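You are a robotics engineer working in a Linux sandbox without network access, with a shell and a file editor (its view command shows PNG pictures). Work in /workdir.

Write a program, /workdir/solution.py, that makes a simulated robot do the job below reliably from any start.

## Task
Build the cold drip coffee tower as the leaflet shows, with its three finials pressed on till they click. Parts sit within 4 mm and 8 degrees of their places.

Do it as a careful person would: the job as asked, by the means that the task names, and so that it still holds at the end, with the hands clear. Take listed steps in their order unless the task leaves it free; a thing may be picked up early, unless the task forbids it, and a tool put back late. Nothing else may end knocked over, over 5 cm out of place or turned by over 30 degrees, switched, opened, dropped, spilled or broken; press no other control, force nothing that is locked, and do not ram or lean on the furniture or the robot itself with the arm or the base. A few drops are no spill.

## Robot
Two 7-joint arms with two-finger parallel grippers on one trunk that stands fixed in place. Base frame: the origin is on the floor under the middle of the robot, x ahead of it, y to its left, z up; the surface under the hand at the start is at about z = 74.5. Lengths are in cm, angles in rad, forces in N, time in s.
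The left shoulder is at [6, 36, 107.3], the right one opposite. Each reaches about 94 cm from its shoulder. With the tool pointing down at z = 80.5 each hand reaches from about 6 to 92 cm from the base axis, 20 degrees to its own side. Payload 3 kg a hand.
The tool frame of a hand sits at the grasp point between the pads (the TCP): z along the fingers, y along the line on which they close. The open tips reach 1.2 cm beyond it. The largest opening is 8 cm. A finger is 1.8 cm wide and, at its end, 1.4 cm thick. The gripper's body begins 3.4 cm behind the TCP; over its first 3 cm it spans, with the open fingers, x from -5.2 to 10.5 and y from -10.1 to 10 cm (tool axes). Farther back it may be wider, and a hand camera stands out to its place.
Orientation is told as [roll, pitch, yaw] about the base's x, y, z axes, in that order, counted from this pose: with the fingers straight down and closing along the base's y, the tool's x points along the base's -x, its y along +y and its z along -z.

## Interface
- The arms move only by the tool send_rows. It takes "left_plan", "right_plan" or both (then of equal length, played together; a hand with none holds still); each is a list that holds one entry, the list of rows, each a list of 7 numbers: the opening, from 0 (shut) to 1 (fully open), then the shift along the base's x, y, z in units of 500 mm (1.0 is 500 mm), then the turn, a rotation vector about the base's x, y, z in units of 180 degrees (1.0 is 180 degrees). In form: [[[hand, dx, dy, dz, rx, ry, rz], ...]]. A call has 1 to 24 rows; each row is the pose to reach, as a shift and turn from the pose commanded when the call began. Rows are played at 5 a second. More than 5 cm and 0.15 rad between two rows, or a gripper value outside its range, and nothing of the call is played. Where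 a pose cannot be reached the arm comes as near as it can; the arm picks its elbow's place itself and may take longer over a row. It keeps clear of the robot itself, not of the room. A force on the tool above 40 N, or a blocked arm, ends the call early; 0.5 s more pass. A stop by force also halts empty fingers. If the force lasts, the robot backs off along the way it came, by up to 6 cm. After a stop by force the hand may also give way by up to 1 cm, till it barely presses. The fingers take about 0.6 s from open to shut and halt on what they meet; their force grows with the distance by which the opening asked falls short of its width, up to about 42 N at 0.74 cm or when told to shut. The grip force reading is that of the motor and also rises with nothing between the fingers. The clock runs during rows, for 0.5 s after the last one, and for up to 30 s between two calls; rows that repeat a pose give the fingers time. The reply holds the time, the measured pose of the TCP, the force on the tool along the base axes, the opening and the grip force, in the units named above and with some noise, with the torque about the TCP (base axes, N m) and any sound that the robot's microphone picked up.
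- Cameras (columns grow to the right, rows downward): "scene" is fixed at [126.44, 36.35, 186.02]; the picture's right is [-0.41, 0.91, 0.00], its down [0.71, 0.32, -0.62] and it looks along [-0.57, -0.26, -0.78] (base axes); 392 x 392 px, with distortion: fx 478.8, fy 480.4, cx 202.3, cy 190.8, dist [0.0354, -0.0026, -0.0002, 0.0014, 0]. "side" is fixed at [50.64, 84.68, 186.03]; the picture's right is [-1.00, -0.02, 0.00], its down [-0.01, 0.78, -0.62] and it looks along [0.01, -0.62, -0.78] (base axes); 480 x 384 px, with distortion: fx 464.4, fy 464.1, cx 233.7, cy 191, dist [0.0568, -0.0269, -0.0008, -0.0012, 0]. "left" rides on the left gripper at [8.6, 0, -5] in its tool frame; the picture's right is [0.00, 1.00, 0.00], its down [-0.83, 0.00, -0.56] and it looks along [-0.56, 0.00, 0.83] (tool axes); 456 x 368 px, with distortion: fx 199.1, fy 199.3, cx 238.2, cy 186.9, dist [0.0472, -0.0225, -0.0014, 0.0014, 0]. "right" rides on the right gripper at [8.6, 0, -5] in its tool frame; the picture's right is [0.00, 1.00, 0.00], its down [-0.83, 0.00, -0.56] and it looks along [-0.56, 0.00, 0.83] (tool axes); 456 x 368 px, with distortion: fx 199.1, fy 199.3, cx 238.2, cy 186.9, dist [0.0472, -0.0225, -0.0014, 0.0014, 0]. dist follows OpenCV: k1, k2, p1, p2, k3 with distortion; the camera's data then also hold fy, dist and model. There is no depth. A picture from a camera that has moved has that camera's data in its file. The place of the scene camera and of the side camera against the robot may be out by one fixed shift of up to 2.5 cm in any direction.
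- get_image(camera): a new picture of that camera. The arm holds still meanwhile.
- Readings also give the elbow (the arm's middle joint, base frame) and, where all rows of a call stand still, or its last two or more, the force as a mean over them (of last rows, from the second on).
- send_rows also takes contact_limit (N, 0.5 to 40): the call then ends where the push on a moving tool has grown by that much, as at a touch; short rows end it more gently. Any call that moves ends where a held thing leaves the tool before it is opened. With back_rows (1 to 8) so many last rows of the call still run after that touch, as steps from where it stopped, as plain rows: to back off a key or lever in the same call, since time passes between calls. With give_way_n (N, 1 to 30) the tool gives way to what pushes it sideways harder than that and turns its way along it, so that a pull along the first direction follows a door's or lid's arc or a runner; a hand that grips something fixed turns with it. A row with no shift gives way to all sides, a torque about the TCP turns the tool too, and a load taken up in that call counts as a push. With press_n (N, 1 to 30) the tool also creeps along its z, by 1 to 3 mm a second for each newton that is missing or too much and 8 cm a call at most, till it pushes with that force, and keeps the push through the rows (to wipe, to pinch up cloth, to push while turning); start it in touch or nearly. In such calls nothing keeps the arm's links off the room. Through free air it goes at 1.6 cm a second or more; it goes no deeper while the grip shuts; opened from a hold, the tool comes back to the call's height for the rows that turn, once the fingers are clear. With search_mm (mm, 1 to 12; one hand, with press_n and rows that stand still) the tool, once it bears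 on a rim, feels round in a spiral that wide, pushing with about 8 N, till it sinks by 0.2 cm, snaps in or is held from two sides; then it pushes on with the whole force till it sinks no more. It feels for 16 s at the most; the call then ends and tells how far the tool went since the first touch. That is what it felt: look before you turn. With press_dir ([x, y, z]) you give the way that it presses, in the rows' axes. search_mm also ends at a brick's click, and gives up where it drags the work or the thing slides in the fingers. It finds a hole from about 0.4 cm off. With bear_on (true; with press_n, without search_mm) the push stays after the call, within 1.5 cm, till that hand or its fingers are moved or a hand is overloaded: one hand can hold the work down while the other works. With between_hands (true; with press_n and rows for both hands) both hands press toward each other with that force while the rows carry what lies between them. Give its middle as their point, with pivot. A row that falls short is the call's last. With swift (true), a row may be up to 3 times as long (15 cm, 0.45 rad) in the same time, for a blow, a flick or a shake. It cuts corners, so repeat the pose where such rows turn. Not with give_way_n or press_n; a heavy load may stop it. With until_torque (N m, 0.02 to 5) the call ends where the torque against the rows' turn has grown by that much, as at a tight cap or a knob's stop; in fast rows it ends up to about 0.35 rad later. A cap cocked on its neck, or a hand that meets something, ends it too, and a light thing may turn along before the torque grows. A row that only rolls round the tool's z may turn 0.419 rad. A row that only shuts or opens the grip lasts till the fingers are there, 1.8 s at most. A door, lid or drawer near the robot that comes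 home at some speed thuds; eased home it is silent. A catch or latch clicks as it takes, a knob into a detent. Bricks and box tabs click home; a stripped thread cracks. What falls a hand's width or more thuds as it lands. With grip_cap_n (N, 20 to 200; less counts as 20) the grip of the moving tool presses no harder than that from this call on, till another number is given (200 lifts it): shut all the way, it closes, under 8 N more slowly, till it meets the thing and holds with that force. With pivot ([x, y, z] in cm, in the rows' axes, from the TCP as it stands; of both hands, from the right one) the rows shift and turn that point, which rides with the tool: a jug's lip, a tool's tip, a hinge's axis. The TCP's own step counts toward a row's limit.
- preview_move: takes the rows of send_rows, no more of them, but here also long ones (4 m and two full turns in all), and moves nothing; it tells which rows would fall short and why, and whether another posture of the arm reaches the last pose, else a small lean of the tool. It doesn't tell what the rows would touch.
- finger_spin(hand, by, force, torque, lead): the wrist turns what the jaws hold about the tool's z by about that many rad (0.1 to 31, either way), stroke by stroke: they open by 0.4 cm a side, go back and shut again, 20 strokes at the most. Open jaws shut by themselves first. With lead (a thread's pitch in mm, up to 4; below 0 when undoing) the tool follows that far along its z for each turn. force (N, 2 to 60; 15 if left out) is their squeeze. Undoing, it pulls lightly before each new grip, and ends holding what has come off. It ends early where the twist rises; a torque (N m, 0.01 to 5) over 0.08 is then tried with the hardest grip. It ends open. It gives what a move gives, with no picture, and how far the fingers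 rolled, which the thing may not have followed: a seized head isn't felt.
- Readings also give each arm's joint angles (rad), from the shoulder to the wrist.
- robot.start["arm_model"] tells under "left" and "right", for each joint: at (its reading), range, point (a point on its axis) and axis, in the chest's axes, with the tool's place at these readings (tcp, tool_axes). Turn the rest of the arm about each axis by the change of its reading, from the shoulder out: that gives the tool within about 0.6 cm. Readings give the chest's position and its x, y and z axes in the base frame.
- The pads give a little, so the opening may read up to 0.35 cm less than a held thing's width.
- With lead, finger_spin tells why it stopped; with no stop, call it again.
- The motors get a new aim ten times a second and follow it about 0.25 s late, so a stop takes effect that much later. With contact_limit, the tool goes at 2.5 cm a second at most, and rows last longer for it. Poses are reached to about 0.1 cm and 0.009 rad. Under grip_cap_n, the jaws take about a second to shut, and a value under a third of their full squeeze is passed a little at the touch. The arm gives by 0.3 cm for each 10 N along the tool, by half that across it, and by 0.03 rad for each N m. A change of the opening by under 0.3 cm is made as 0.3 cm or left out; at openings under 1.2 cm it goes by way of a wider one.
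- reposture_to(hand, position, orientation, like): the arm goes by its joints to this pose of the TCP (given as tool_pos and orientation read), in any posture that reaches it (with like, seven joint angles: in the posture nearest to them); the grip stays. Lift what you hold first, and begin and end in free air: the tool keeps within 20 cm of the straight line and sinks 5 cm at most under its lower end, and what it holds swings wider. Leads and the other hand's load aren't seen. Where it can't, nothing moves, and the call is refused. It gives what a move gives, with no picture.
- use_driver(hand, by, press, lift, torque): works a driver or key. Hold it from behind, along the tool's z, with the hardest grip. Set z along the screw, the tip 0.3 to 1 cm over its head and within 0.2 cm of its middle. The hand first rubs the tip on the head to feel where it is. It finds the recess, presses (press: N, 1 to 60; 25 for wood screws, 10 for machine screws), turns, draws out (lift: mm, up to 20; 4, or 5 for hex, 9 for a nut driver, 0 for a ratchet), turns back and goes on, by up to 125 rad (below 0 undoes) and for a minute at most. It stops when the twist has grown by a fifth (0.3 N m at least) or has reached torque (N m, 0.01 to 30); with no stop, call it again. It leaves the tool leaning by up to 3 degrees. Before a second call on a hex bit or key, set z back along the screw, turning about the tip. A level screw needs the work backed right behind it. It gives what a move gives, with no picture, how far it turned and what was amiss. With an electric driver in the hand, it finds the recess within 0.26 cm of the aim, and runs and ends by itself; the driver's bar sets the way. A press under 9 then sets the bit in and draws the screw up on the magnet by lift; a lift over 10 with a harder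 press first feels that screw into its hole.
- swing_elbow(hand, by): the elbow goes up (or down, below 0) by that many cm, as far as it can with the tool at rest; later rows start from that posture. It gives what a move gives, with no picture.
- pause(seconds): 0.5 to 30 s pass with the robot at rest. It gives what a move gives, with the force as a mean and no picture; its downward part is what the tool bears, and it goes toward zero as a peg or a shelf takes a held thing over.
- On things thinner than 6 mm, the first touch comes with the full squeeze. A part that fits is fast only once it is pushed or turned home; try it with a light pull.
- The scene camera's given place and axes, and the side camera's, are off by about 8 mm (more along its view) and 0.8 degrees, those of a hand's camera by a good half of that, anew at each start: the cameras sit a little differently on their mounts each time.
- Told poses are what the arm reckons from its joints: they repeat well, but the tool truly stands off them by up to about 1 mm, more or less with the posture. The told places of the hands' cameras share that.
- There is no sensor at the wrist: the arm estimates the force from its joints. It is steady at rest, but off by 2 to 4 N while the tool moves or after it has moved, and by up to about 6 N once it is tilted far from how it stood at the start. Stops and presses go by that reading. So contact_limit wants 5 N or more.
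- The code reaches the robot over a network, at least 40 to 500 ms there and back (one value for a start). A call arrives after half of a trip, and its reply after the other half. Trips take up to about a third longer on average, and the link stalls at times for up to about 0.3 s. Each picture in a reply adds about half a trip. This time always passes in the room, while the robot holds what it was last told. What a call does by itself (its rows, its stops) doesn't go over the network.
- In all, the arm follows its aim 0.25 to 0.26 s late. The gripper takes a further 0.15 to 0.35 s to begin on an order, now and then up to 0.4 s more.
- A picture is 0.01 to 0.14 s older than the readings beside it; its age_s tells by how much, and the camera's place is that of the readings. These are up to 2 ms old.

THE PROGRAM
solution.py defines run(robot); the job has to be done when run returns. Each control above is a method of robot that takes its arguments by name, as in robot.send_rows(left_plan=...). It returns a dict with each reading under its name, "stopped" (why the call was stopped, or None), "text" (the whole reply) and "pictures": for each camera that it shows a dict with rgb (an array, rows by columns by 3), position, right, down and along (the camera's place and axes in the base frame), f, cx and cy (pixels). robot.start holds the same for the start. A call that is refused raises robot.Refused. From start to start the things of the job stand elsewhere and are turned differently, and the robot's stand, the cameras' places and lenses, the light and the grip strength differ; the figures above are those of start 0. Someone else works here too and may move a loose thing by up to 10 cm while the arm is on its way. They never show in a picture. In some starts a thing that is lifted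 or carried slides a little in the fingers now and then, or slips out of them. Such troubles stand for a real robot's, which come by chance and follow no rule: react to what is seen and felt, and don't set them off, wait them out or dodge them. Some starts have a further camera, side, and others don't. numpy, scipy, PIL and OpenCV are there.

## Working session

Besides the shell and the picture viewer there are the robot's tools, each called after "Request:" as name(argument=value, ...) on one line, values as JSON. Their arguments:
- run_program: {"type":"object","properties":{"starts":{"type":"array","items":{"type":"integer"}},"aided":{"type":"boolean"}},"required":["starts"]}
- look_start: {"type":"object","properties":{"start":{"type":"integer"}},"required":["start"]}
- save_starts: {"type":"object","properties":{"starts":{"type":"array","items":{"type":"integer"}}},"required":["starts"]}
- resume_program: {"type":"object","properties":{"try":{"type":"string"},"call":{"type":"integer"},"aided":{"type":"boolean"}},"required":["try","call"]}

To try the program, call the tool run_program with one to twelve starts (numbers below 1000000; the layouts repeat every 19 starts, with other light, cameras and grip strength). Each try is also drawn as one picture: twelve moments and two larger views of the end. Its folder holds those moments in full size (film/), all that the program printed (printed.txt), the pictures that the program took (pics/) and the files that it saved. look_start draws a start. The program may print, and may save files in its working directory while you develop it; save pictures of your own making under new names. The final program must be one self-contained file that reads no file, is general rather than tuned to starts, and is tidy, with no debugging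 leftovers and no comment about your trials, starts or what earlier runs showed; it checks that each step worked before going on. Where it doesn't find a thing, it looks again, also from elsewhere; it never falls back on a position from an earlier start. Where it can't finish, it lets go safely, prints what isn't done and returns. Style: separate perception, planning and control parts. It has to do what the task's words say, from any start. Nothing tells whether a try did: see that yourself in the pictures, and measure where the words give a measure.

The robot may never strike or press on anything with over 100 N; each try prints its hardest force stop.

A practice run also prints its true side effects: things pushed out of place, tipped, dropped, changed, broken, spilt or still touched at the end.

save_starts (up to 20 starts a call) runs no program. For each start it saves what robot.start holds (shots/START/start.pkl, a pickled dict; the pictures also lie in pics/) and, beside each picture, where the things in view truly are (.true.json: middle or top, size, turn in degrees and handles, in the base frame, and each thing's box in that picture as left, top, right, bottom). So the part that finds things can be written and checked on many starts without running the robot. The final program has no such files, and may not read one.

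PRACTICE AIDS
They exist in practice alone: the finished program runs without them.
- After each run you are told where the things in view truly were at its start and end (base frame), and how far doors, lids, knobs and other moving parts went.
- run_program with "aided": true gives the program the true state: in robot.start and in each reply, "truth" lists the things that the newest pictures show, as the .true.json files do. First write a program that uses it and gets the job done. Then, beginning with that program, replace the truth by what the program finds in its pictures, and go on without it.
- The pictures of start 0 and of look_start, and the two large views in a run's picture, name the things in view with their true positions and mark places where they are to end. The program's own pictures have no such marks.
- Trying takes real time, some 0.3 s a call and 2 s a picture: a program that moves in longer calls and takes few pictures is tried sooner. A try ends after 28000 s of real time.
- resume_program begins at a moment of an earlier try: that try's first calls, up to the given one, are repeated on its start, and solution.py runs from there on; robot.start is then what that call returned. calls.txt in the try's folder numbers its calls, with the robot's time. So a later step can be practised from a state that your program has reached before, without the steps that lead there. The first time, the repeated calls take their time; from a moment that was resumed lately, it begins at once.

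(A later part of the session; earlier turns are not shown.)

```bash
cd /workdir && cat src/l_build.py | head -330
```

```text
NOMINAL_TABLE = 74.5
TOUCH = 6.0  # the push at which a feeling move ends
STRIDE, CARRYING_STRIDE = 4.0, 1.5  # in each row; a part that is dropped at speed would fly or roll far
STRAY = 10.0  # how far someone else may move a thing
SURVEY_HEIGHT = 33.5
SURVEY_POSES = [(58, 10, 0, 10), (36, 10, 0, 5), (36, 42, 0, 5), (58, 45, 0, 10), (62, 55, -80, 0), (70, 32, -150, 0),
                (45, 50, -70, 10), (45, 8, 60, 5), (66, 12, 50, 15)]  # x, y, yaw and pitch of the left hand


class Builder:
    """Takes the leaflet's steps one by one, and keeps track of where everything is."""

    def __init__(self, robot):
        self.troubles = (Mishap, robot.Refused, ValueError, cv2.error)  # the last two where pictures allow no fit
        self.arms = [Arm(robot, "left"), Arm(robot, "right")]
        self.bench, self.tower, self.active = Bench(NOMINAL_TABLE), None, None
        self.missing = []  # parts that have gone, where they were last
        self.reachable = {}  # parts that the tower won't keep the hands from, and where they were then
        self.errand = None  # the part for whose sake others are being taken away
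        self.vain_searches = 0
        self.failures = 0  # in a row
        self.tried = []  # the moves that were begun meanwhile

    # ---- Getting about ---------------------------------------------------------------

    def travel(self, arm, end, then=None):
        """Goes to a pose by a clear path, such that the arm can go on straight to another."""
        arm.raise_elbow()
        if arm.load and not is_pinched(arm.load, arm.gap):
            self.look_at_load(arm)
        hand, stride = hand_spheres(arm.gap, arm.load), CARRYING_STRIDE if arm.load else STRIDE
        paths = (path for ways in ways_out(arm.pose, end) for path in routes(
            arm.chain, arm.joints, arm.pose, end, ways, hand, self.bench.obstacles(), self.bench.height, stride, then))
        for path in itertools.islice(paths, 4):
            if arm.can_follow(path if then is None else np.r_[path, [then]]):
                arm.trail.append(np.r_[[arm.pose], path])
                stopped = arm.play(path)
                if stopped or not arm.is_at(end, 1.5):
                    raise Mishap(f"the {arm.side} arm was held up: {stopped}")
                return True
        return False

    def rise(self, arm, height):
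        """Takes the whole hand above a height, straight up or drawn back first."""
        hand = hand_spheres(arm.gap, arm.load)
        lack = -hand_gaps(arm.pose[None], hand, [], height)[0, 0]
        return lack < 0.5 or any(self.travel(arm, shifted(drawn_back(arm.pose, back), lack * UP)) for back in (0, 4, 9))

    @contextlib.contextmanager
    def wary_of(self, arm, *hazes):
        """Lifts the hand above spaces in which something may be, and keeps the hands out of them meanwhile."""
        hand = hand_spheres(arm.gap, arm.load)
        gaps = hand_gaps(arm.pose[None], hand, hazes, self.bench.height)[0, 1:]
        if gaps.min() < 0:
            self.rise(arm, max(space.pose[2, 3] for space, gap in zip(hazes, gaps) if gap < 0) + 1)
        before, self.bench.hazes = self.bench.hazes, self.bench.hazes + list(hazes)
        try:
            yield
        finally:
            self.bench.hazes = before

    def retrace(self, arm):
        """Goes back along the last path, if that is still clear."""
        path = arm.trail.pop() if arm.trail else None
        if path is None or not arm.is_at(path[-1], 1.0):
            return False
        gaps = hand_gaps(path, hand_spheres(arm.gap, arm.load), self.bench.obstacles(), self.bench.height)
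        return bool((gaps >= np.minimum(gaps[-1], 0.3)).all()) and not arm.play(path[::-1])

    def backtracking(self, arm):
        """Yields where the arm is, and then at each earlier place to which it goes back."""
        for _ in range(4):
            yield
            if not self.retrace(arm):
                return

    def park(self, arm):
        """Takes an arm to its side of the robot, high over the table."""
        pose = make_pose([33, 57 * arm.sign, self.bench.height + 37.5], TOOL_DOWN)
        if not any(arm.is_at(pose) or self.travel(arm, pose) for _ in self.backtracking(arm)):
            if not self.rise(arm, self.bench.height + 44):
                raise Mishap(f"the {arm.side} arm finds no way back")
            arm.reposture(shifted(pose, 10 * UP))
            arm.go(pose)
        if arm.is_contorted(0.6):
            arm.reposture(pose)

    def use(self, arm):
        """Only one arm works at a time; the other waits at its side."""
        if self.active is not arm:
            self.park(self.arms[arm is self.arms[0]])
            self.active = arm
        return arm

    def arm_for(self, point):
        return self.use(self.active if self.active and abs(point[1]) < 8 else self.arms[int(point[1] < 0)])

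    # ---- Looking ---------------------------------------------------------------------

    def look_at(self, arm, targets, count, choices=(), earlier=(), others=True):
        """Pictures of some points from several sides. The choices are the tool's axes to prefer."""
        hand, views = hand_spheres(arm.gap, arm.load), []
        yaws = np.array([0, 1.2, -1.2, 2.2, -2.2]) + RANDOM.uniform(-0.4, 0.4) * bool(self.failures)
        choices = [*choices, *[tool_axes(yaw) for yaw in yaws if not arm.load]]

        def plan(axes):
            eyes = [view.eye for view in [*earlier, *views]]
            return viewpoints(arm.chain, axes, targets, hand, arm.load, self.bench, count - len(views), eyes)

        worths = [plan(axes)[1] * (1.4 if k == 0 else 1) for k, axes in enumerate(choices)] if others else [0]
        for k in np.argsort(worths)[::-1]:
            views += [arm.look() for tool in plan(choices[k])[0][::-1] if self.travel(arm, tool)]
            if len(views) == count:
                break
        return views

    def look_at_load(self, arm):
        """Takes a picture, and corrects how the load sits in the hand."""
        view = arm.look()
        arm.load = fit_load(arm.load, arm.load_views, self.bench.things(), arm.first_down)
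        return view

    def look_round(self, arm, centre):
        """Pictures of the table round a place."""
        around = lattice(*[np.linspace(-13, 13, 5)] * 2, [0]).reshape(-1, 3)
        choices = [arm.pose[:3, :3]] if arm.load else []
        return self.look_at(arm, np.r_[centre[:2], self.bench.height + 3] + around, 4, choices)

    def sweep(self, arm, shift=0 * UP):
        """Pictures of the arm's half of the table from above."""
        views = []
        for x, y, yaw, pitch in SURVEY_POSES:
            pose = make_pose([x, y * arm.sign, self.bench.height + SURVEY_HEIGHT] + shift,
                             tool_axes(np.radians(yaw) * arm.sign, np.radians(pitch)))
            poses = shifted(pose, np.outer([0, 6, 12], UP))
            clear = hand_gaps(poses, hand_spheres(arm.WIDEST), self.bench.obstacles(), self.bench.height).min(1) > 2.5
            if clear.any() and self.travel(self.use(arm), poses[clear][0]):
                arm.set_gap(arm.WIDEST)
                views.append(arm.look())
        return views

    def survey(self):
        """Finds how the cameras sit, and what is on the table."""
        for arm in self.arms:
            arm.go(shifted(arm.pose, max(0, NOMINAL_TABLE + SURVEY_HEIGHT - arm.pose[2, 3]) * UP))
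        views, heights = [], []
        for arm in self.arms:
            own = self.sweep(arm)
            arm.mount, height = calibrate(own, NOMINAL_TABLE)
            views += own
            heights.append(height)
        self.bench = survey_bench(views, float(np.median([NOMINAL_TABLE, *heights])))

    def known(self, kind):
        return [part for part in self.bench.parts if part.kind is kind]

    def loose(self, kind=None):
        fixed = self.tower.parts() if self.tower else []
        return [part for part in self.bench.parts if kind in (None, part.kind) and part not in fixed]

    def lacking(self):
        """How many parts of each kind are not known to be anywhere."""
        counts = {kind: count - len(self.known(kind)) for kind, count in CONTENTS.items()}
        return {kind: count for kind, count in counts.items() if count > 0}

    def lose(self, part):
        if part in self.bench.parts:
            self.bench.parts.remove(part)
        self.missing.append(part)

    def note_gone(self, views, *but):
        """Takes note of the loose parts that these views no longer show."""
        gone = [part for part in self.loose() if part not in but and is_gone(part, views, self.bench)]
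        for part in gone:
            self.lose(part)
        return gone

    def search_seats(self, centre, reach):
        """Looks whether a part that is lacking has fallen into a seat within some reach of a place."""
        for seat in self.tower.vacant() if self.tower else []:
            ghost = Part(seat.kind, self.tower.goal(seat))
            if seat.kind not in self.lacking() or np.linalg.norm((ghost.centre - centre)[:2]) > reach:
                continue
            with self.wary_of(self.active, haze(ghost.centre, seat.kind.radius, ghost.skin(200)[:, 2].max() + 1)):
                views = self.look_at(self.arm_for(ghost.centre), ghost.skin(), 3)
            found = len(views) > 1 and find_in_seat(seat, ghost.pose, views, self.bench)
            if found and not any(clash(found, other) for other in self.loose()):
                self.bench.parts.append(found)
                self.tower.admit(found, seat)

    def search_near(self, part):
        """Looks round the place where a part was last."""
        views = self.look_round(self.arm_for(part.centre), part.centre)
        self.note_gone(views)
        low, high = part.centre[:2] - part.reach - 18, part.centre[:2] + part.reach + 18
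        self.bench.parts += find_parts(self.lacking(), views, self.bench, self.bench.things(), low, high)

    def search_table(self):
        """Looks over the whole table for the parts that are lacking, from other places than before."""
        shift = np.r_[RANDOM.uniform(-5, 5, 2), 0]
        views = [view for arm in self.arms for view in self.sweep(arm, shift)]
        self.note_gone(views)
        low, high = self.bench.outline.min(0), self.bench.outline.max(0)
        self.bench.parts += find_parts(self.lacking(), views, self.bench, self.bench.things(), low, high)
        if self.tower and self.lacking():
            self.search_tower(views)
        self.missing = []

    def search_tower(self, views):
        """Looks for parts that have fallen onto the tower."""
        middle, height = self.tower.foot.part.centre, self.tower.top() + 10 - self.bench.height
        arm = self.arm_for(middle)
        views = views + self.look_at(arm, np.concatenate([part.skin() for part in self.tower.parts()]), 3)
        self.bench.parts += find_parts(self.lacking(), views, self.bench, self.bench.things(),
                                       middle[:2] - 13, middle[:2] + 13, height, keen=True)
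        self.search_seats(middle, BASE.radius)

    def catch_up(self):
        """Looks for the parts that have gone, before a hand comes near the table again."""
        while self.missing:
            with self.wary_of(self.active, *[haze(part.centre, 18, self.bench.height + 15) for part in self.missing]):
                part = self.missing[0]
                self.search_seats(part.centre, 7)
                if part.kind in self.lacking():
                    self.search_near(part)
                self.missing = [other for other in self.missing[1:] if other.kind in self.lacking()]
                if part.kind in self.lacking():
                    self.search_table()

    def inspect(self, arm, part, choices=()):
        """Takes close pictures of a part, and corrects its pose."""
        with self.wary_of(arm, haze(part.centre, part.kind.radius + STRAY, part.skin(200)[:, 2].max() - 1)):
            plain = part.kind in (SHORT_POST, LONG_POST, DECK) and part.axis[2] > 0.99
            views = self.look_at(arm, part.skin(), 2 if plain else 3, choices)
        if len(views) < 2:
            raise Mishap(f"the {arm.side} hand gets no view of the {part.kind.name}")
        if self.tower and part in self.tower.parts():
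            self.follow_tower(arm, [], views)
            return views
        found = find_again(part, views, self.bench)
        if found is None:
            self.lose(part)
            raise Mishap(f"the {part.kind.name} is not where it was")
        part.pose, part.score = found.pose, found.score
        if self.note_gone(views, part):
            raise Mishap(f"the {self.missing[0].kind.name} has been moved")
        return views

    def confirm(self, part, views):
        """Checks that the newest view shows the part where the others did, and refines its pose."""
        things = self.bench.things(part)
        motion, share = fit_parts([part], views[-1:], things, spring([0.3, 0.3, 0.02], 0.01))
        drift = np.linalg.norm(to_world(motion, part.centre[None])[0] - part.centre)
        if drift > 0.4 or share < 0.25 or is_gone(part, views[-1:], self.bench):
            raise Mishap(f"the {part.kind.name} has shifted")
        motion, _ = fit_parts([part], views, things, spring(0.2, 0.05), FINE)
        part.pose = levelled(Part(part.kind, motion @ part.pose), views, things).pose

    def follow_tower(self, arm, guides, views):
        """Corrects the tower's place from the views. If they don't show it there, finds it anew and says so."""
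        if fit_tower(self.tower, guides, views, self.bench):
            return True
        foot = self.tower.foot.part
        with self.wary_of(arm, haze(foot.centre, BASE.radius + STRAY, self.tower.top())):
            views = self.look_round(arm, foot.centre)
        if not (views and find_tower(self.tower, views, self.bench)):
            raise Mishap("the tower is not where it was")
        return False

    # ---- Picking and placing ---------------------------------------------------------

    def planner(self, part, seats, later=None, change=0.3, bench=None):
        """The change is the cost of taking the other arm."""
        chains, costs = zip(*[(arm.chain, 0 if arm is self.active else change) for arm in self.arms])
        return Planner(part, seats, self.tower, bench or self.bench, chains, costs, self.tried, later)

    def approach(self, arm, part, move, views):
        """Brings the open hand in front of a part, and adds a picture from there to the views.
        Tells whether the part is turned as the move supposes."""
        retreat = retreat_of(part.kind, inverse(part.pose) @ move.take)
        arm.set_gap(min(open_gap(move.width), arm.opening * arm.WIDEST))
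        if not any(self.travel(arm, drawn_back(move.take, retreat), move.take) for _ in self.backtracking(arm)):
            raise Mishap(f"the {arm.side} arm finds no way to the {part.kind.name}")
        arm.set_gap(open_gap(move.width))
        views.append(arm.look())
        before = Part(part.kind, part.pose)
        self.confirm(part, views)
        if part.kind is not FINIAL:
            move.take = part.pose @ inverse(before.pose) @ move.take
            return True
        part.pose = (find_again(part, views, self.bench) or part).pose
        move.take = shifted(move.take, part.centre - before.centre)
        return move.as_ball or angle_between(part.axis, before.axis) < 0.35

    def pick(self, arm, part, move, views):
        """Takes the part that is in front of the open hand, and lifts it."""
        kind, front = part.kind, drawn_back(move.take, retreat_of(part.kind, inverse(part.pose) @ move.take))
        try:
            if not arm.is_at(front, 0.15):
                arm.go(front)
            arm.go(move.take, 0.45, contact_limit=TOUCH + 1)
            if not arm.is_at(move.take, 0.3):
                raise Mishap(f"the fingers met something at the {kind.name}")
            views.append(arm.look())
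            self.confirm(part, views)
            arm.shut_on(move.width)
            if abs(arm.gap - move.width + 0.1) > 0.45 + 0.3 * move.as_ball:
                raise Mishap(f"the fingers closed to {arm.gap} cm on the {kind.name}")
        except Mishap:
            arm.set_gap(open_gap(move.width))
            arm.go(front, 1.5)
            raise
        arm.width, arm.source, arm.first_down = move.width, part, -arm.pose[2, :3]
        arm.load = squared_up(Part(kind, inverse(views[-1].tool) @ (upright(part) if move.as_ball else part).pose))
        self.bench.parts.remove(part)
        arm.go(shifted(arm.pose, max(lift_of(kind), self.tower.take_out(part)) * UP), 1.0)
        if kind is FINIAL:
            arm.go(drawn_back(arm.pose, LIFT), 1.0)

    def carry(self, arm, goal, above, targets=None):
        """Brings the load over its goal, with pictures of the targets on the way. Gives the pictures."""
        views, tools = [], placements(arm, goal, self.bench)[:8]
        for tool in (tool for _ in self.backtracking(arm) for tool in tools):
            if targets is not None and len(views) < 2:
                views += self.look_at(arm, targets, 2, [tool[:3, :3]], views, others=False)
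            if self.travel(arm, shifted(tool, above * UP), tool):
                return views + [self.look_at_load(arm)]
        raise Mishap(f"the {arm.side} arm finds no way to carry the {arm.load.kind.name}")

    def poise(self, arm, goal, above):
```

```bash
cd /workdir && cat src/l_build.py | tail -n +331
```

```text
        """Brings the load to just above its goal. Gives a picture from there."""
        if arm.go(shifted(aligned(arm.load, goal, arm.pose), above * UP), 0.5, contact_limit=2 * TOUCH):
            arm.go(shifted(arm.pose, 2 * UP), 1.0)
            raise Mishap(f"the {arm.load.kind.name} met something on its way down")
        return self.look_at_load(arm)

    def lower(self, arm, goal, above):
        """Lets the poised load down on its goal till it bears. Gives how far above the goal it has stopped."""
        target = aligned(arm.load, goal, arm.pose)
        if not arm.is_at(shifted(target, above * UP), 0.03):
            arm.go(shifted(target, above * UP))
        return self.sink(arm, target)

    def sink(self, arm, target):
        """Goes down slowly to just below a pose, or till it touches. Gives how far above the pose it has stopped."""
        arm.go(shifted(arm.pose, (target[2, 3] - 0.6 - arm.pose[2, 3]) * UP), 0.22, contact_limit=TOUCH)
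        return arm.pose[2, 3] - target[2, 3]

    def insert(self, arm, seat):
        """Sets the load into its seat, and feels for the way in if it bears on a rim."""
        for _ in range(3):
            views = self.carry(arm, self.tower.goal(seat), seat.entry + 2.5, guide_points(self.tower, seat))
            if not self.follow_tower(arm, seat.supports, views):
                continue
            views.append(self.poise(arm, self.tower.goal(seat), seat.entry + 0.7))
            if not self.follow_tower(arm, seat.supports, views):
                continue
            left = self.lower(arm, self.tower.goal(seat), seat.entry + 0.7)
            for _ in range(2):
                if left > 0.3:
                    target = shifted(arm.pose, -left * UP)
                    arm.stand(5, press_n=9, search_mm=4, press_dir=[0, 0, -1])
                    arm.go(shifted(arm.pose, 0.3 * UP))
                    left = self.sink(arm, target)
            if abs(left) <= np.clip(0.4 * seat.entry, 0.35, 0.7):
                return
            arm.go(shifted(arm.pose, (seat.entry + 2.5 - left) * UP), 1.0)
        raise Mishap(f"the {seat.kind.name} does not go in")

    def release(self, arm):
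        """Opens the hand and draws it back. Gives the part where it was let go."""
        part, retreat = arm.held(), retreat_of(arm.load.kind, inverse(arm.load.pose))
        arm.load = None
        arm.set_gap(open_gap(max(arm.gap, arm.width)))
        self.bench.parts.append(part)
        arm.go(drawn_back(arm.pose, retreat), 1.0)
        return part

    def check_seat(self, arm, part, seat):
        """Makes sure from pictures that a part that was let go sits in its seat."""
        views = [arm.look()]
        views += self.look_at(arm, part.skin(), 1, [arm.pose[:3, :3]], views)
        goal, things = self.tower.goal(seat), self.bench.things(part)
        start = Part(part.kind, shifted(part.pose, (goal[2, 3] - part.pose[2, 3]) * UP))
        motion, share = fit_parts([start], views, things, spring([0.2, 0.2, 0.1], 0.03))
        part.pose, part.score = motion @ start.pose, share
        if share < 0.25 or not self.tower.admit(part, seat):
            raise Mishap(f"the {part.kind.name} does not sit in its place")

    def put_by(self, arm, goal):
        """Sets the load down on the table."""
        self.carry(arm, goal, LIFT)
        self.poise(arm, goal, 1.2)
        self.lower(arm, goal, 1.2)
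        return self.release(arm)

    def put_down(self, arm):
        """Gets rid of the load safely, in another way each time that this has failed."""
        goals = self.planner(arm.held(), []).refuges(arm.chain, arm.source.pose)
        goals = (goal for goal in goals if placements(arm, goal, self.bench))
        goals = list(itertools.islice(goals, max(1, self.failures - 1)))
        if not goals:
            raise Mishap(f"no place was found to put down the {arm.load.kind.name}")
        self.put_by(arm, goals[-1])

    def put_back(self, arm):
        """Lets the load down again if it is still over the place where it was taken. Tells whether it did."""
        away = arm.held().centre - arm.source.centre
        if np.linalg.norm(away[:2]) > 1 or away[2] > 2 * LIFT or angle_between(arm.held().axis, arm.source.axis) > 0.3:
            return False
        self.sink(arm, shifted(arm.pose, -max(away[2], 0) * UP))
        self.release(arm)
        return True

    def shift(self, part, seats, later=None):
        """Makes one move with a part: into a seat, or by. With what will stand there later, only by."""
        rough = self.planner(part, seats, later).direct()
        if np.isfinite(rough.cost):
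            arm, choices = self.use(self.arms[rough.arm]), [swing(rough.take[:3, 2], -UP) @ rough.take[:3, :3]]
        else:
            arm, choices = self.arm_for(part.centre), []
        views, change = self.inspect(arm, part, choices), 0.3
        if any(self.tower.admit(part, seat) for seat in seats):
            return
        for _ in range(4):
            planner = self.planner(part, seats, later, change)
            move = planner.aside() if later else planner.best()
            if not np.isfinite(move.cost):
                raise Mishap(f"no grip was found for the {part.kind.name}")
            if self.arms[move.arm] is not arm:
                arm, change = self.use(self.arms[move.arm]), 10.0
                views = self.inspect(arm, part)
                continue
            self.tried.append(move)
            if self.approach(arm, part, move, views):
                break
            self.tried.pop()
        else:
            raise Mishap(f"it is not plain how the {part.kind.name} lies")
        self.pick(arm, part, move, views)
        if move.seat:
            snaps = arm.snaps
            self.insert(arm, move.seat)
            move.seat.pressed = part.kind is FINIAL and arm.snaps > snaps
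            self.check_seat(arm, self.release(arm), move.seat)
        else:
            self.put_by(arm, move.goal)

    def blocker_of(self, part):
        """The part to put by first, where other parts are what keeps the hands from this one."""
        def within_reach(without):
            return self.planner(part, [], bench=self.bench.without(without)).within_reach()

        def gap(other):
            return other.distance(part.skin()).min()

        if within_reach([]):
            return None
        near = sorted((other for other in self.loose() if other is not part and gap(other) < 12), key=gap)
        top = self.tower.last_in()[:5]
        if top and not within_reach(near):
            return top[0] if within_reach(near + top) else None
        movable = (other for other in near if np.isfinite(self.planner(other, []).aside().cost))
        return next(movable, None) if within_reach(near) else None

    def fetch(self, part, seats):
        """Moves a part, or first what is in the way."""
        blocker = self.blocker_of(part) if self.failures or part is self.errand else None
        if blocker:
            self.errand = part
        self.shift(*((blocker, []) if blocker else (part, seats)))

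    def hover(self, top, gap, yaws):
        """Brings a hand with the fingers down to just above a point, at one of these yaws. Gives the arm."""
        tools = make_pose(top, turn(np.outer(yaws, UP)) @ TOOL_DOWN)
        for arm in sorted(self.arms, key=lambda arm: arm is not self.active):
            self.use(arm).set_gap(gap)
            costs = posture_costs(arm.chain, tools, self.bench.obstacles(), self.bench.height)
            costs += 0.2 * np.abs(twist_between(arm.pose, tools))
            if any(self.travel(arm, shifted(tool, 2.5 * UP), tool) for tool in tools[np.argsort(costs)[:4]]):
                return arm
        raise Mishap("the arms find no way to a finial")

    def straighten(self, seat):
        """Pinches a finial from two sides in turn, which sets it upright on its pin."""
        self.follow_tower(self.active, seat.supports, self.look_at(self.active, seat.part.skin(), 2))
        height, width = FINIAL.grips[0]
        middle = self.tower.goal(seat)[:3, 3] + (height + 0.15) * UP
        for yaw in (0, np.pi / 2):
            arm = self.hover(middle, open_gap(width), [yaw, yaw + np.pi])
            if not arm.go(make_pose(middle, arm.pose[:3, :3]), 0.45, contact_limit=TOUCH + 1):
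                arm.set_gap(0)
                arm.set_gap(open_gap(width))
            arm.go(shifted(arm.pose, 4.5 * UP), 1.0)

    def press(self, seat):
        """Presses a finial home with the shut fingertips."""
        if self.failures:
            self.straighten(seat)
        top = self.tower.goal(seat)[:3, 3] + (FINIAL.height + 1.2) * UP
        arm = self.hover(top, 0, np.arange(12) * np.pi / 6)
        snaps = arm.snaps
        arm.look()
        proud = self.sink(arm, make_pose(top))
        if -0.3 < proud < 0.18 + 0.1 * self.failures:
            arm.stand(10, press_n=30)
            for _ in range(6):
                if arm.snaps == snaps and arm.go(shifted(arm.pose, -0.15 * UP), 0.05):
                    break
        arm.go(shifted(arm.pose, 4.5 * UP), 1.0)
        seat.pressed = arm.snaps > snaps
        if proud < -0.45:
            self.lose(seat.part)
            seat.part = None
            raise Mishap("a finial is not on its pin")
        if not seat.pressed:
            raise Mishap("a finial has not clicked")

    # ---- The job ---------------------------------------------------------------------

    def recover(self):
        """After a mishap, brings the hands into a state from which a step can begin anew."""
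        for arm in [arm for arm in self.arms if arm.load]:
            part, load, arm.load = arm.held(), arm.load, None
            arm.stand(4)
            if arm.gap < arm.EMPTY:
                arm.set_gap(min(arm.width, 2.0))
                self.lose(part)
                continue
            arm.load = load
            self.look_at_load(arm)
            if self.put_back(arm):
                continue
            if self.failures > 1:
                self.park(arm)
            self.put_down(arm)

    def persist(self, done, action, tries):
        """Repeats an action till its aim is reached."""
        for _ in range(tries):
            if done():
                break
            try:
                self.recover()
                self.catch_up()
                if self.failures > 1 or self.active.is_contorted():
                    self.park(self.active)
                if not done():
                    action()
                self.failures, self.tried = 0, []
            except self.troubles as mishap:
                print(f"Trying again: {mishap}")
                self.failures += 1
        return done()

    def find_base(self):
        if not self.known(BASE):
            return self.search_table()
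        base = self.known(BASE)[0]
        self.inspect(self.arm_for(base.centre), base)
        self.tower = Tower(base)

    def crowding(self):
        """The loose parts near the base of which it isn't known whether they can be reached in their turn."""
        return [part for part in self.loose() if self.tower.distance(part.centre) < 22
                and np.linalg.norm(part.centre - self.reachable.get(part, np.inf)) > 1]

    def make_room(self):
        """Moves a part away from the base if the tower would later keep the hands from it."""
        for part in self.crowding()[:1]:
            steps = [step for step in self.tower.steps if not self.finished(step)]
            before = list(itertools.takewhile(lambda step: step[0].kind is not part.kind, steps))
            coming = [Part(seat.kind, self.tower.goal(seat)) for seat in itertools.chain(*before)]
            if coming and len(before) < len(steps):
                if part.kind is FINIAL:
                    self.inspect(self.arm_for(part.centre), part)
                used = [other for step in before for other in self.loose(step[0].kind)]
                later, seats = self.bench.obstacles(part, *used) + coming, steps[len(before)]
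                planner = self.planner(part, seats, later)
                if planner.onward_cost(part.pose) > planner.FAIR_COST + 2 and np.isfinite(planner.aside().cost):
                    self.shift(part, seats, later)
            self.reachable[part] = part.centre

    def advance(self):
        """Does the next thing towards finishing the first step that isn't."""
        step = next(step for step in self.tower.steps if not self.finished(step))
        kind, free = step[0].kind, [seat for seat in step if not seat.part]
        unpressed = [seat for seat in step if seat.part and kind is FINIAL and not seat.pressed]
        here = self.active.pose[:3, 3]
        parts = sorted(self.loose(kind), key=lambda part: (round(part.axis[2]), np.linalg.norm(part.centre - here)))
        strays = [part for part in self.loose()
                  if part is self.errand or self.tower.distance(part.centre) < BASE.radius]
        if strays and self.failures < 4:
            self.fetch(strays[0], free if strays[0].kind is kind else [])
        elif unpressed:
            self.press(unpressed[0])
        elif parts:
            self.fetch(parts[self.failures // 2 % len(parts)], free)
        elif self.vain_searches < 3:
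            self.search_table()
            self.vain_searches += not self.loose(kind)
        else:
            raise Impasse(f"no {kind.name} is to be found")

    @staticmethod
    def finished(seats):
        return all(seat.part and (seat.pressed or seat.kind is not FINIAL) for seat in seats)

    def build(self):
        """Takes the leaflet's steps in their order."""
        self.survey()
        self.persist(lambda: not self.lacking(), self.search_table, 1)
        if not self.persist(lambda: self.tower, self.find_base, 5):
            raise Impasse("the base is not to be found")
        seats = []
        for step in self.tower.steps:
            seats += step
            self.persist(lambda: not self.crowding(), self.make_room, len(self.crowding()) + 4)
            if not self.persist(lambda: self.finished(seats), self.advance, 14 + 4 * len(step)):
                raise Impasse(f"the tries for the {step[0].kind.name} are used up")

    def leave(self):
        """Puts down what is still held, takes the hands away and tells what isn't done."""
        self.missing = []
        self.persist(lambda: not any(arm.load for arm in self.arms), lambda: None, 3)
        for arm in sorted(self.arms, key=lambda arm: arm is not self.active):
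            try:
                self.park(arm)
            except self.troubles as mishap:
                print(f"The {arm.side} arm stays where it is: {mishap}")
        undone = [step[0].kind.name for step in self.tower.steps if not self.finished(step)] if self.tower else ["all"]
        print(f"Not done: {', '.join(undone)}." if undone else "The tower is built.")


def run(robot):
    builder = Builder(robot)
    try:
        builder.build()
    except (Impasse, *builder.troubles) as mishap:
        print(f"Giving up: {mishap}")
    builder.leave()
```

```bash
cd /workdir && cat src/j_plan.py; cat t75.py
```

```text
# ---- Grips and moves -----------------------------------------------------------------

LIFT = 4.0  # how far a part is raised straight up from where it was
DECK_SPAN = 5.8  # from the hole in a deck's middle to its rim


def open_gap(width):
    """The opening with which the hand comes to a part and leaves it."""
    return min(8.0, width + 1.6)


def lift_of(kind):
    """A finial may lie under a deck's rim, so it is raised just a little and then drawn out."""
    return 0.8 if kind is FINIAL else LIFT


@dataclass
class Grips:
    """Ways to hold a part."""
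    poses: np.ndarray  # of the tool, in the part's frame
    widths: np.ndarray
    costs: np.ndarray
    sure: np.ndarray  # whether the part can be set into the tower with it


def deck_grips():
    """A deck is taken by its hole and its rim, best from straight above and midway between two pin holes."""
    for bearing, height, side, pitch in itertools.product(range(0, 120, 15), (0.65, 1.35), (-90, 90), (0, -25, 25)):
        axes = tool_axes(*np.radians([bearing + side, pitch]))
        sure = bearing == 60 and not pitch
        yield make_pose(4.85 * heading(np.radians(bearing)) + height * UP, axes), DECK_SPAN, 1.4 * (height - 0.65), sure


def bite_of(kind, grip, width):
    """How far the fingertips reach past the first place where the pads touch the part."""
    depths = np.arange(0, 1.8, 0.05)
    pads = lattice(np.linspace(-0.7, 0.7, 5), [width / 2], 1.2 - depths)[:, 0]
    gaps = kind.distance(to_world(grip, pads)).min(0)
    return depths[gaps < gaps.min() + 0.04].max()


def round_grips(kind):
    """The jaws close across the axis, and the fingers slant against it as far as the hand fits."""
    slants = [*range(-165, 181, 15), *[-52, -22, 22, 52] * (kind is FINIAL)]
    for rank, (height, width) in enumerate(kind.grips + kind.makeshifts):
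        hand = np.concatenate([HAND_BODY, finger_spheres(width + 0.3), finger_spheres(open_gap(width))])
        for slant, back in itertools.product(slants, (0, 0.22, 0.45, 0.7)):
            axes = tool_axes(0, np.radians(slant))
            grip = make_pose(height * UP - back * axes[:, 2], axes)
            skin = to_local(grip, kind.skin)
            on_palm = (np.abs(skin[:, 0]) < 2.2) & (skin[:, 2] < -3.15)
            fits = (kind.distance(to_world(grip, hand[:, :3])) - hand[:, 3]).min() > -0.12 and not on_palm.any()
            lack = max(0.8 - bite_of(kind, grip, width), 0)
            if fits and lack < 0.3:
                yield grip, width, 0.3 * rank + 0.8 * back + 0.3 * (slant != 0) + 6 * lack, rank < len(kind.grips)


@functools.lru_cache(maxsize=None)
def grips_of(kind, makeshifts):
    rows = deck_grips() if kind is DECK else round_grips(kind)
    return Grips(*map(np.array, zip(*[row for row in rows if makeshifts or row[-1]])))


def spins_of(kind, pose):
    """The poses in which a part takes up the same space as in this one."""
    if kind.keyed:
        return pose @ spun(np.arange(3) * 2 * np.pi / 3)
    level = np.arctan2(pose[2, 1], pose[2, 0]) if abs(pose[2, 2]) < 0.999 else -np.arctan2(pose[1, 0], pose[0, 0])
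    return pose @ spun(level + np.arange(24) * np.pi / 12)


def rate_grips(kind, grips, widths, pose, things, table_z, chains, slack=0.3):
    """The tool's pose for each grip and spin of a part, and its cost for each arm.

    The hand's model is generous; at a price it may reach into things by the slack.
    """
    tools = spins_of(kind, pose) @ grips[:, None]
    flat = tools.reshape(-1, 4, 4)
    hands = np.repeat([hand_spheres(open_gap(width)) for width in widths], tools.shape[1], 0)
    lean = angle_between(flat[:, :3, 2], -UP)
    chosen = np.flatnonzero(lean < 1.65)
    chosen = chosen[hand_gaps(flat[chosen], hands[chosen], [], table_z)[:, 0] > -slack]
    gaps = FAR
    for shift in (0 * UP, lift_of(kind) * UP, -LIFT * flat[:, :3, 2]):
        gaps = np.minimum(gaps, hand_gaps(shifted(flat, shift)[chosen], hands[chosen], things, table_z))
        chosen, gaps = chosen[gaps.min(1) > -slack], gaps[gaps.min(1) > -slack]
    cramp = 1.5 * np.exp(-gaps / 0.4) + 0.5 * np.exp(-gaps) + 30 * np.maximum(-gaps, 0)
    plain = 0.8 * lean[chosen] + 0.6 * lean[chosen] ** 2 + cramp.sum(1)
    costs = np.full((len(chains), len(flat)), np.inf)
    for row, chain in zip(costs, chains):
        row[chosen] = plain + posture_costs(chain, flat[chosen], things, table_z)
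    return tools, costs.reshape(len(chains), *tools.shape[:2])


def retreat_of(kind, grip):
    """How far the hand has to draw back from a grip till the fingertips are well clear of the part."""
    return 3.2 - min(to_local(grip, kind.skin)[:, 2].min(), 0)


def drawn_back(tool, distance):
    return shifted(tool, -distance * tool[:3, 2])


@dataclass
class Move:
    """One pick and place."""
    cost: float = np.inf
    arm: int = 0
    take: np.ndarray = None  # the tool's pose at the pick
    width: float = 0.0  # of the part between the pads
    goal: np.ndarray = None  # the part's pose at the end
    seat: Seat = None  # None where the part is only put by
    as_ball: bool = False  # a finial taken like an upright one, however it lies


def cheapest(*moves):
    return min(moves, key=lambda move: move.cost)


def upright(part):
    return Part(part.kind, pose_from(part.kind, part.centre, UP))


class Planner:
    """Finds the moves that bring a part into the tower, among the things that stand round it."""

    FAIR_COST = 9.0

    def __init__(self, part, seats, tower, bench, chains, arm_costs, failed, later=None):
        """Moves like the failed ones cost more. Later is what will stand there when the part goes in."""
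        self.part, self.tower, self.bench, self.chains = part, tower, bench, chains
        self.arm_costs, self.failed = np.asarray(arm_costs), failed
        self.things = bench.obstacles(part)
        self.later = later or self.things
        self.sure, self.all = grips_of(part.kind, False), grips_of(part.kind, True)
        self.puts = {seat: self.rate_puts(tower.goal(seat)) for seat in seats}

    def rate(self, grips, pose, things):
        return rate_grips(self.part.kind, grips.poses, grips.widths, pose, things, self.bench.height, self.chains)

    def rate_takes(self, grips, pose):
        tools, costs = self.rate(grips, pose, self.things)
        costs += grips.costs[:, None] + self.arm_costs[:, None, None]
        for move in self.failed:
            unlike = 3 - (tools[..., :3, :3] * move.take[:3, :3]).sum((-1, -2))
            costs[move.arm] += 0.7 + 2 * np.exp(-unlike / 0.4)
        return tools, costs

    def rate_puts(self, goal):
        """The cost of each grip at a seat, which the camera sees badly from below."""
        tools, costs = self.rate(self.sure, goal, self.later)
        return (costs + 2 * np.maximum(-tools[..., 2, 0] - 0.3, 0)).min(2)

    def takes(self):
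        """The tool's poses and their costs for all grips at the part."""
        return self.rate_takes(self.all, self.part.pose)

    def within_reach(self):
        return np.isfinite(self.takes[1]).any()

    @staticmethod
    def move_to(goal, grips, takes, puts, seat=None):
        """The cheapest way to a goal, given what each grip costs at the part and there."""
        tools, totals = takes[0], takes[1] + puts[..., None]
        arm, grip, spin = np.unravel_index(np.argmin(totals), totals.shape)
        return Move(totals[arm, grip, spin], arm, tools[grip, spin], grips.widths[grip], goal, seat)

    def direct(self):
        takes = self.rate_takes(self.sure, self.part.pose)
        return cheapest(Move(), *[self.move_to(self.tower.goal(seat), self.sure, takes, puts, seat)
                                  for seat, puts in self.puts.items()])

    def onward_cost(self, pose):
        """What it will cost to bring the part into the tower from a pose."""
        takes = self.rate(self.sure, pose, self.later)[1].min(2) + self.sure.costs
        return min([(takes + puts).min() for puts in self.puts.values()], default=0)

    def free_spots(self, count, chain):
        """Bare places within easy reach of an arm, with room for the hand, not far from the part."""
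        bare = self.bench.bare[self.tower.distance(self.bench.bare) > 20]
        room = np.full(len(bare), 14.0)
        for thing in self.bench.stands + self.bench.things(self.part):
            room = np.minimum(room, np.min([thing.distance(bare + UP * height) + spare
                                            for height, spare in ((1, 4), (6, 0), (12, 0))], 0))
        stretch = np.abs(np.linalg.norm((bare - chain.shoulder)[:, :2], axis=1) - 47)
        values = room - 0.25 * np.maximum(stretch - 10, 0) - 0.07 * np.linalg.norm(bare - self.part.centre, axis=1)
        values[room < self.part.reach + 5] = -np.inf
        for _ in range(count):
            if len(bare) and np.isfinite(values.max()):
                spot = bare[np.argmax(values)]
                values[np.linalg.norm(bare - spot, axis=1) < 14] = -np.inf
                yield spot

    def rest_poses(self, spot):
        """How the part may be let go at a spot: the pose, the pose it will settle in, and a cost."""
        kind = self.part.kind
        for tilts in np.radians(kind.rests):
            for level in heading(np.arange(8 if tilts[0] else 1) * np.pi / 4):
                axes = np.outer(np.sin(tilts), level) + np.outer(np.cos(tilts), UP)
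                poses = pose_from(kind, spot + kind.rest_height(axes)[:, None] * UP, axes)
                yield *poses, (tilts[1] > 0) + (tilts[0] != tilts[1]) * (1 + abs(tilts[0] - tilts[1]))

    def refuges(self, chain, source):
        """Poses in which a held part may be let go: at rest on a free spot, where it came from, or as it is turned.
        Each comes also a little higher, for fingers that stand out below the part."""
        kind, axis, spots = self.part.kind, self.part.axis, list(self.free_spots(4, chain))
        at_rest = [pose for spot in spots for pose, _, _ in self.rest_poses(spot)]
        as_turned = [pose_from(kind, spot + kind.rest_height(axis) * UP, axis) for spot in spots]
        for poses in (at_rest, [source], as_turned):
            yield from (shifted(pose, rise * UP) for rise in (0, 0.6, 1.2) for pose in poses)

    def by_way_of_a_rest(self):
        """The move to a place from which the part goes in more easily; the cost includes going on from there."""
        best, (tools, costs) = Move(), self.takes
        usable = np.isfinite(costs).any((0, 2))
        grips, takes = Grips(*[values[usable] for values in vars(self.all).values()]), (tools[usable], costs[:, usable])
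        for spot in self.free_spots(4 * usable.any(), self.chains[np.argmin(costs.min((1, 2)))]):
            for pose, settled, cost in self.rest_poses(spot):
                move = self.move_to(pose, grips, takes, self.rate(grips, pose, self.things)[1].min(2))
                if move.cost + cost < best.cost:
                    move.cost += cost + min(self.onward_cost(settled), 30)
                    best = cheapest(best, move)
                if best.cost < 1.3 * self.FAIR_COST:
                    return best
            if best.cost < 2 * self.FAIR_COST:
                break
        return best

    def as_ball(self, rise):
        """A finial is round enough to be brought into the open by any grip, best along or across its axis."""
        shifts = np.r_[[0 * UP], 0.4 * heading(np.arange(12) * np.pi / 6)]
        room = gaps_to(self.part.centre + shifts[:, None], [0], self.things, self.bench.height)[:, 1:].min(1)
        ball = shifted(upright(self.part).pose, shifts[np.argmax(np.minimum(room, 1.5))] + rise * UP)
        tools, costs = self.rate_takes(self.sure, ball)
        askew = np.sin(2 * angle_between(tools[..., :3, 1], self.part.axis)) ** 2
        shallow = (tools[..., :3, 3] - self.part.centre)[..., 2] > 0.85
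        takes = tools, costs + 2 * askew + 3 * shallow + self.FAIR_COST + 2
        moves = [self.move_to(goal, self.sure, takes, self.rate(self.sure, goal, self.things)[1].min(2))
                 for goal in map(make_pose, self.free_spots(3, self.chains[np.argmin(costs.min((1, 2)))]))]
        return replace(cheapest(Move(), *moves), as_ball=True)

    def aside(self):
        """The best move that only puts the part by."""
        move = self.by_way_of_a_rest()
        cramped = self.part.kind is FINIAL and self.takes[1].min() > 4
        return cheapest(move, self.as_ball(0), self.as_ball(0.25)) if cramped else move

    def best(self):
        move = self.direct()
        return move if move.cost < self.FAIR_COST else cheapest(move, self.aside())


def placements(arm, goal, bench):
    """The tool poses that bring the part in an arm's hand to a goal, the best first."""
    tools, costs = rate_grips(arm.load.kind, inverse(arm.load.pose)[None], [arm.gap], goal, bench.obstacles(),
                              bench.height, [arm.chain], 0.5)
    tools, costs = tools[0], costs[0, 0] + 0.1 * np.abs(twist_between(arm.pose, tools[0]))
    return [tools[k] for k in np.argsort(costs) if np.isfinite(costs[k])]


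def aligned(load, goal, tool):
    """The tool pose nearest to the given one that puts the held part at the goal."""
    axes = swing((tool @ load.pose)[:3, 2], goal[:3, 2]) @ (tool @ load.pose)[:3, :3]
    if load.kind.keyed:
        axes = max(spins_of(load.kind, goal)[:, :3, :3], key=lambda other: np.trace(other.T @ axes))
    return make_pose(goal[:3, 3], axes) @ inverse(load.pose)


from rp import *
R=Run('033_start81')
es=[e for e in R.events('inspect','SHORT_POST') if e['views'][0]>=78]
e=es[0]; B=R.bench(e); p=B.parts[e['part']]
print(p.centre,p.axis)
for q in B.things(p)+B.stands:
    if isinstance(q,m.Part):
        d=q.distance(p.skin(200)).min()
        if d<14: print(q.kind.name,q.centre,round(d,1))
cv2.imwrite('v/p81.png',np.hstack([np.ascontiguousarray(v.rgb[...,::-1]) for v in R.views(e)]))
import glob
st=pickle.load(open(sorted(glob.glob('shots/*/start.pkl'))[0],'rb'))
chest=m.make_pose(st["chest position"], np.transpose(st["chest axes"]))
chains=[m.Chain(st['arm_model'][s],chest) for s in('left','right')]
for e in (es[0],es[5],es[-1]):
    B=R.bench(e); p=B.parts[e['part']]; T=R.tower(e,B)
    B.stands=[s for q in R.bench(R.E[0]).parts for s in m.stands_under(q,B)]
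    P=m.Planner(p,T.vacant(),T,B,chains,[0,0],[])
    tools,costs=P.takes
    print(p.centre,np.isfinite(costs).sum())
    for a,g,s in np.argwhere(np.isfinite(costs))[:12]:
        print(' arm',a,'grip h',P.all.poses[g][:3,3],'tool z',tools[g,s][:3,2],'y',tools[g,s][:3,1],'c%.1f'%costs[a,g,s])
    print(P.direct().cost,P.aside().cost)
```

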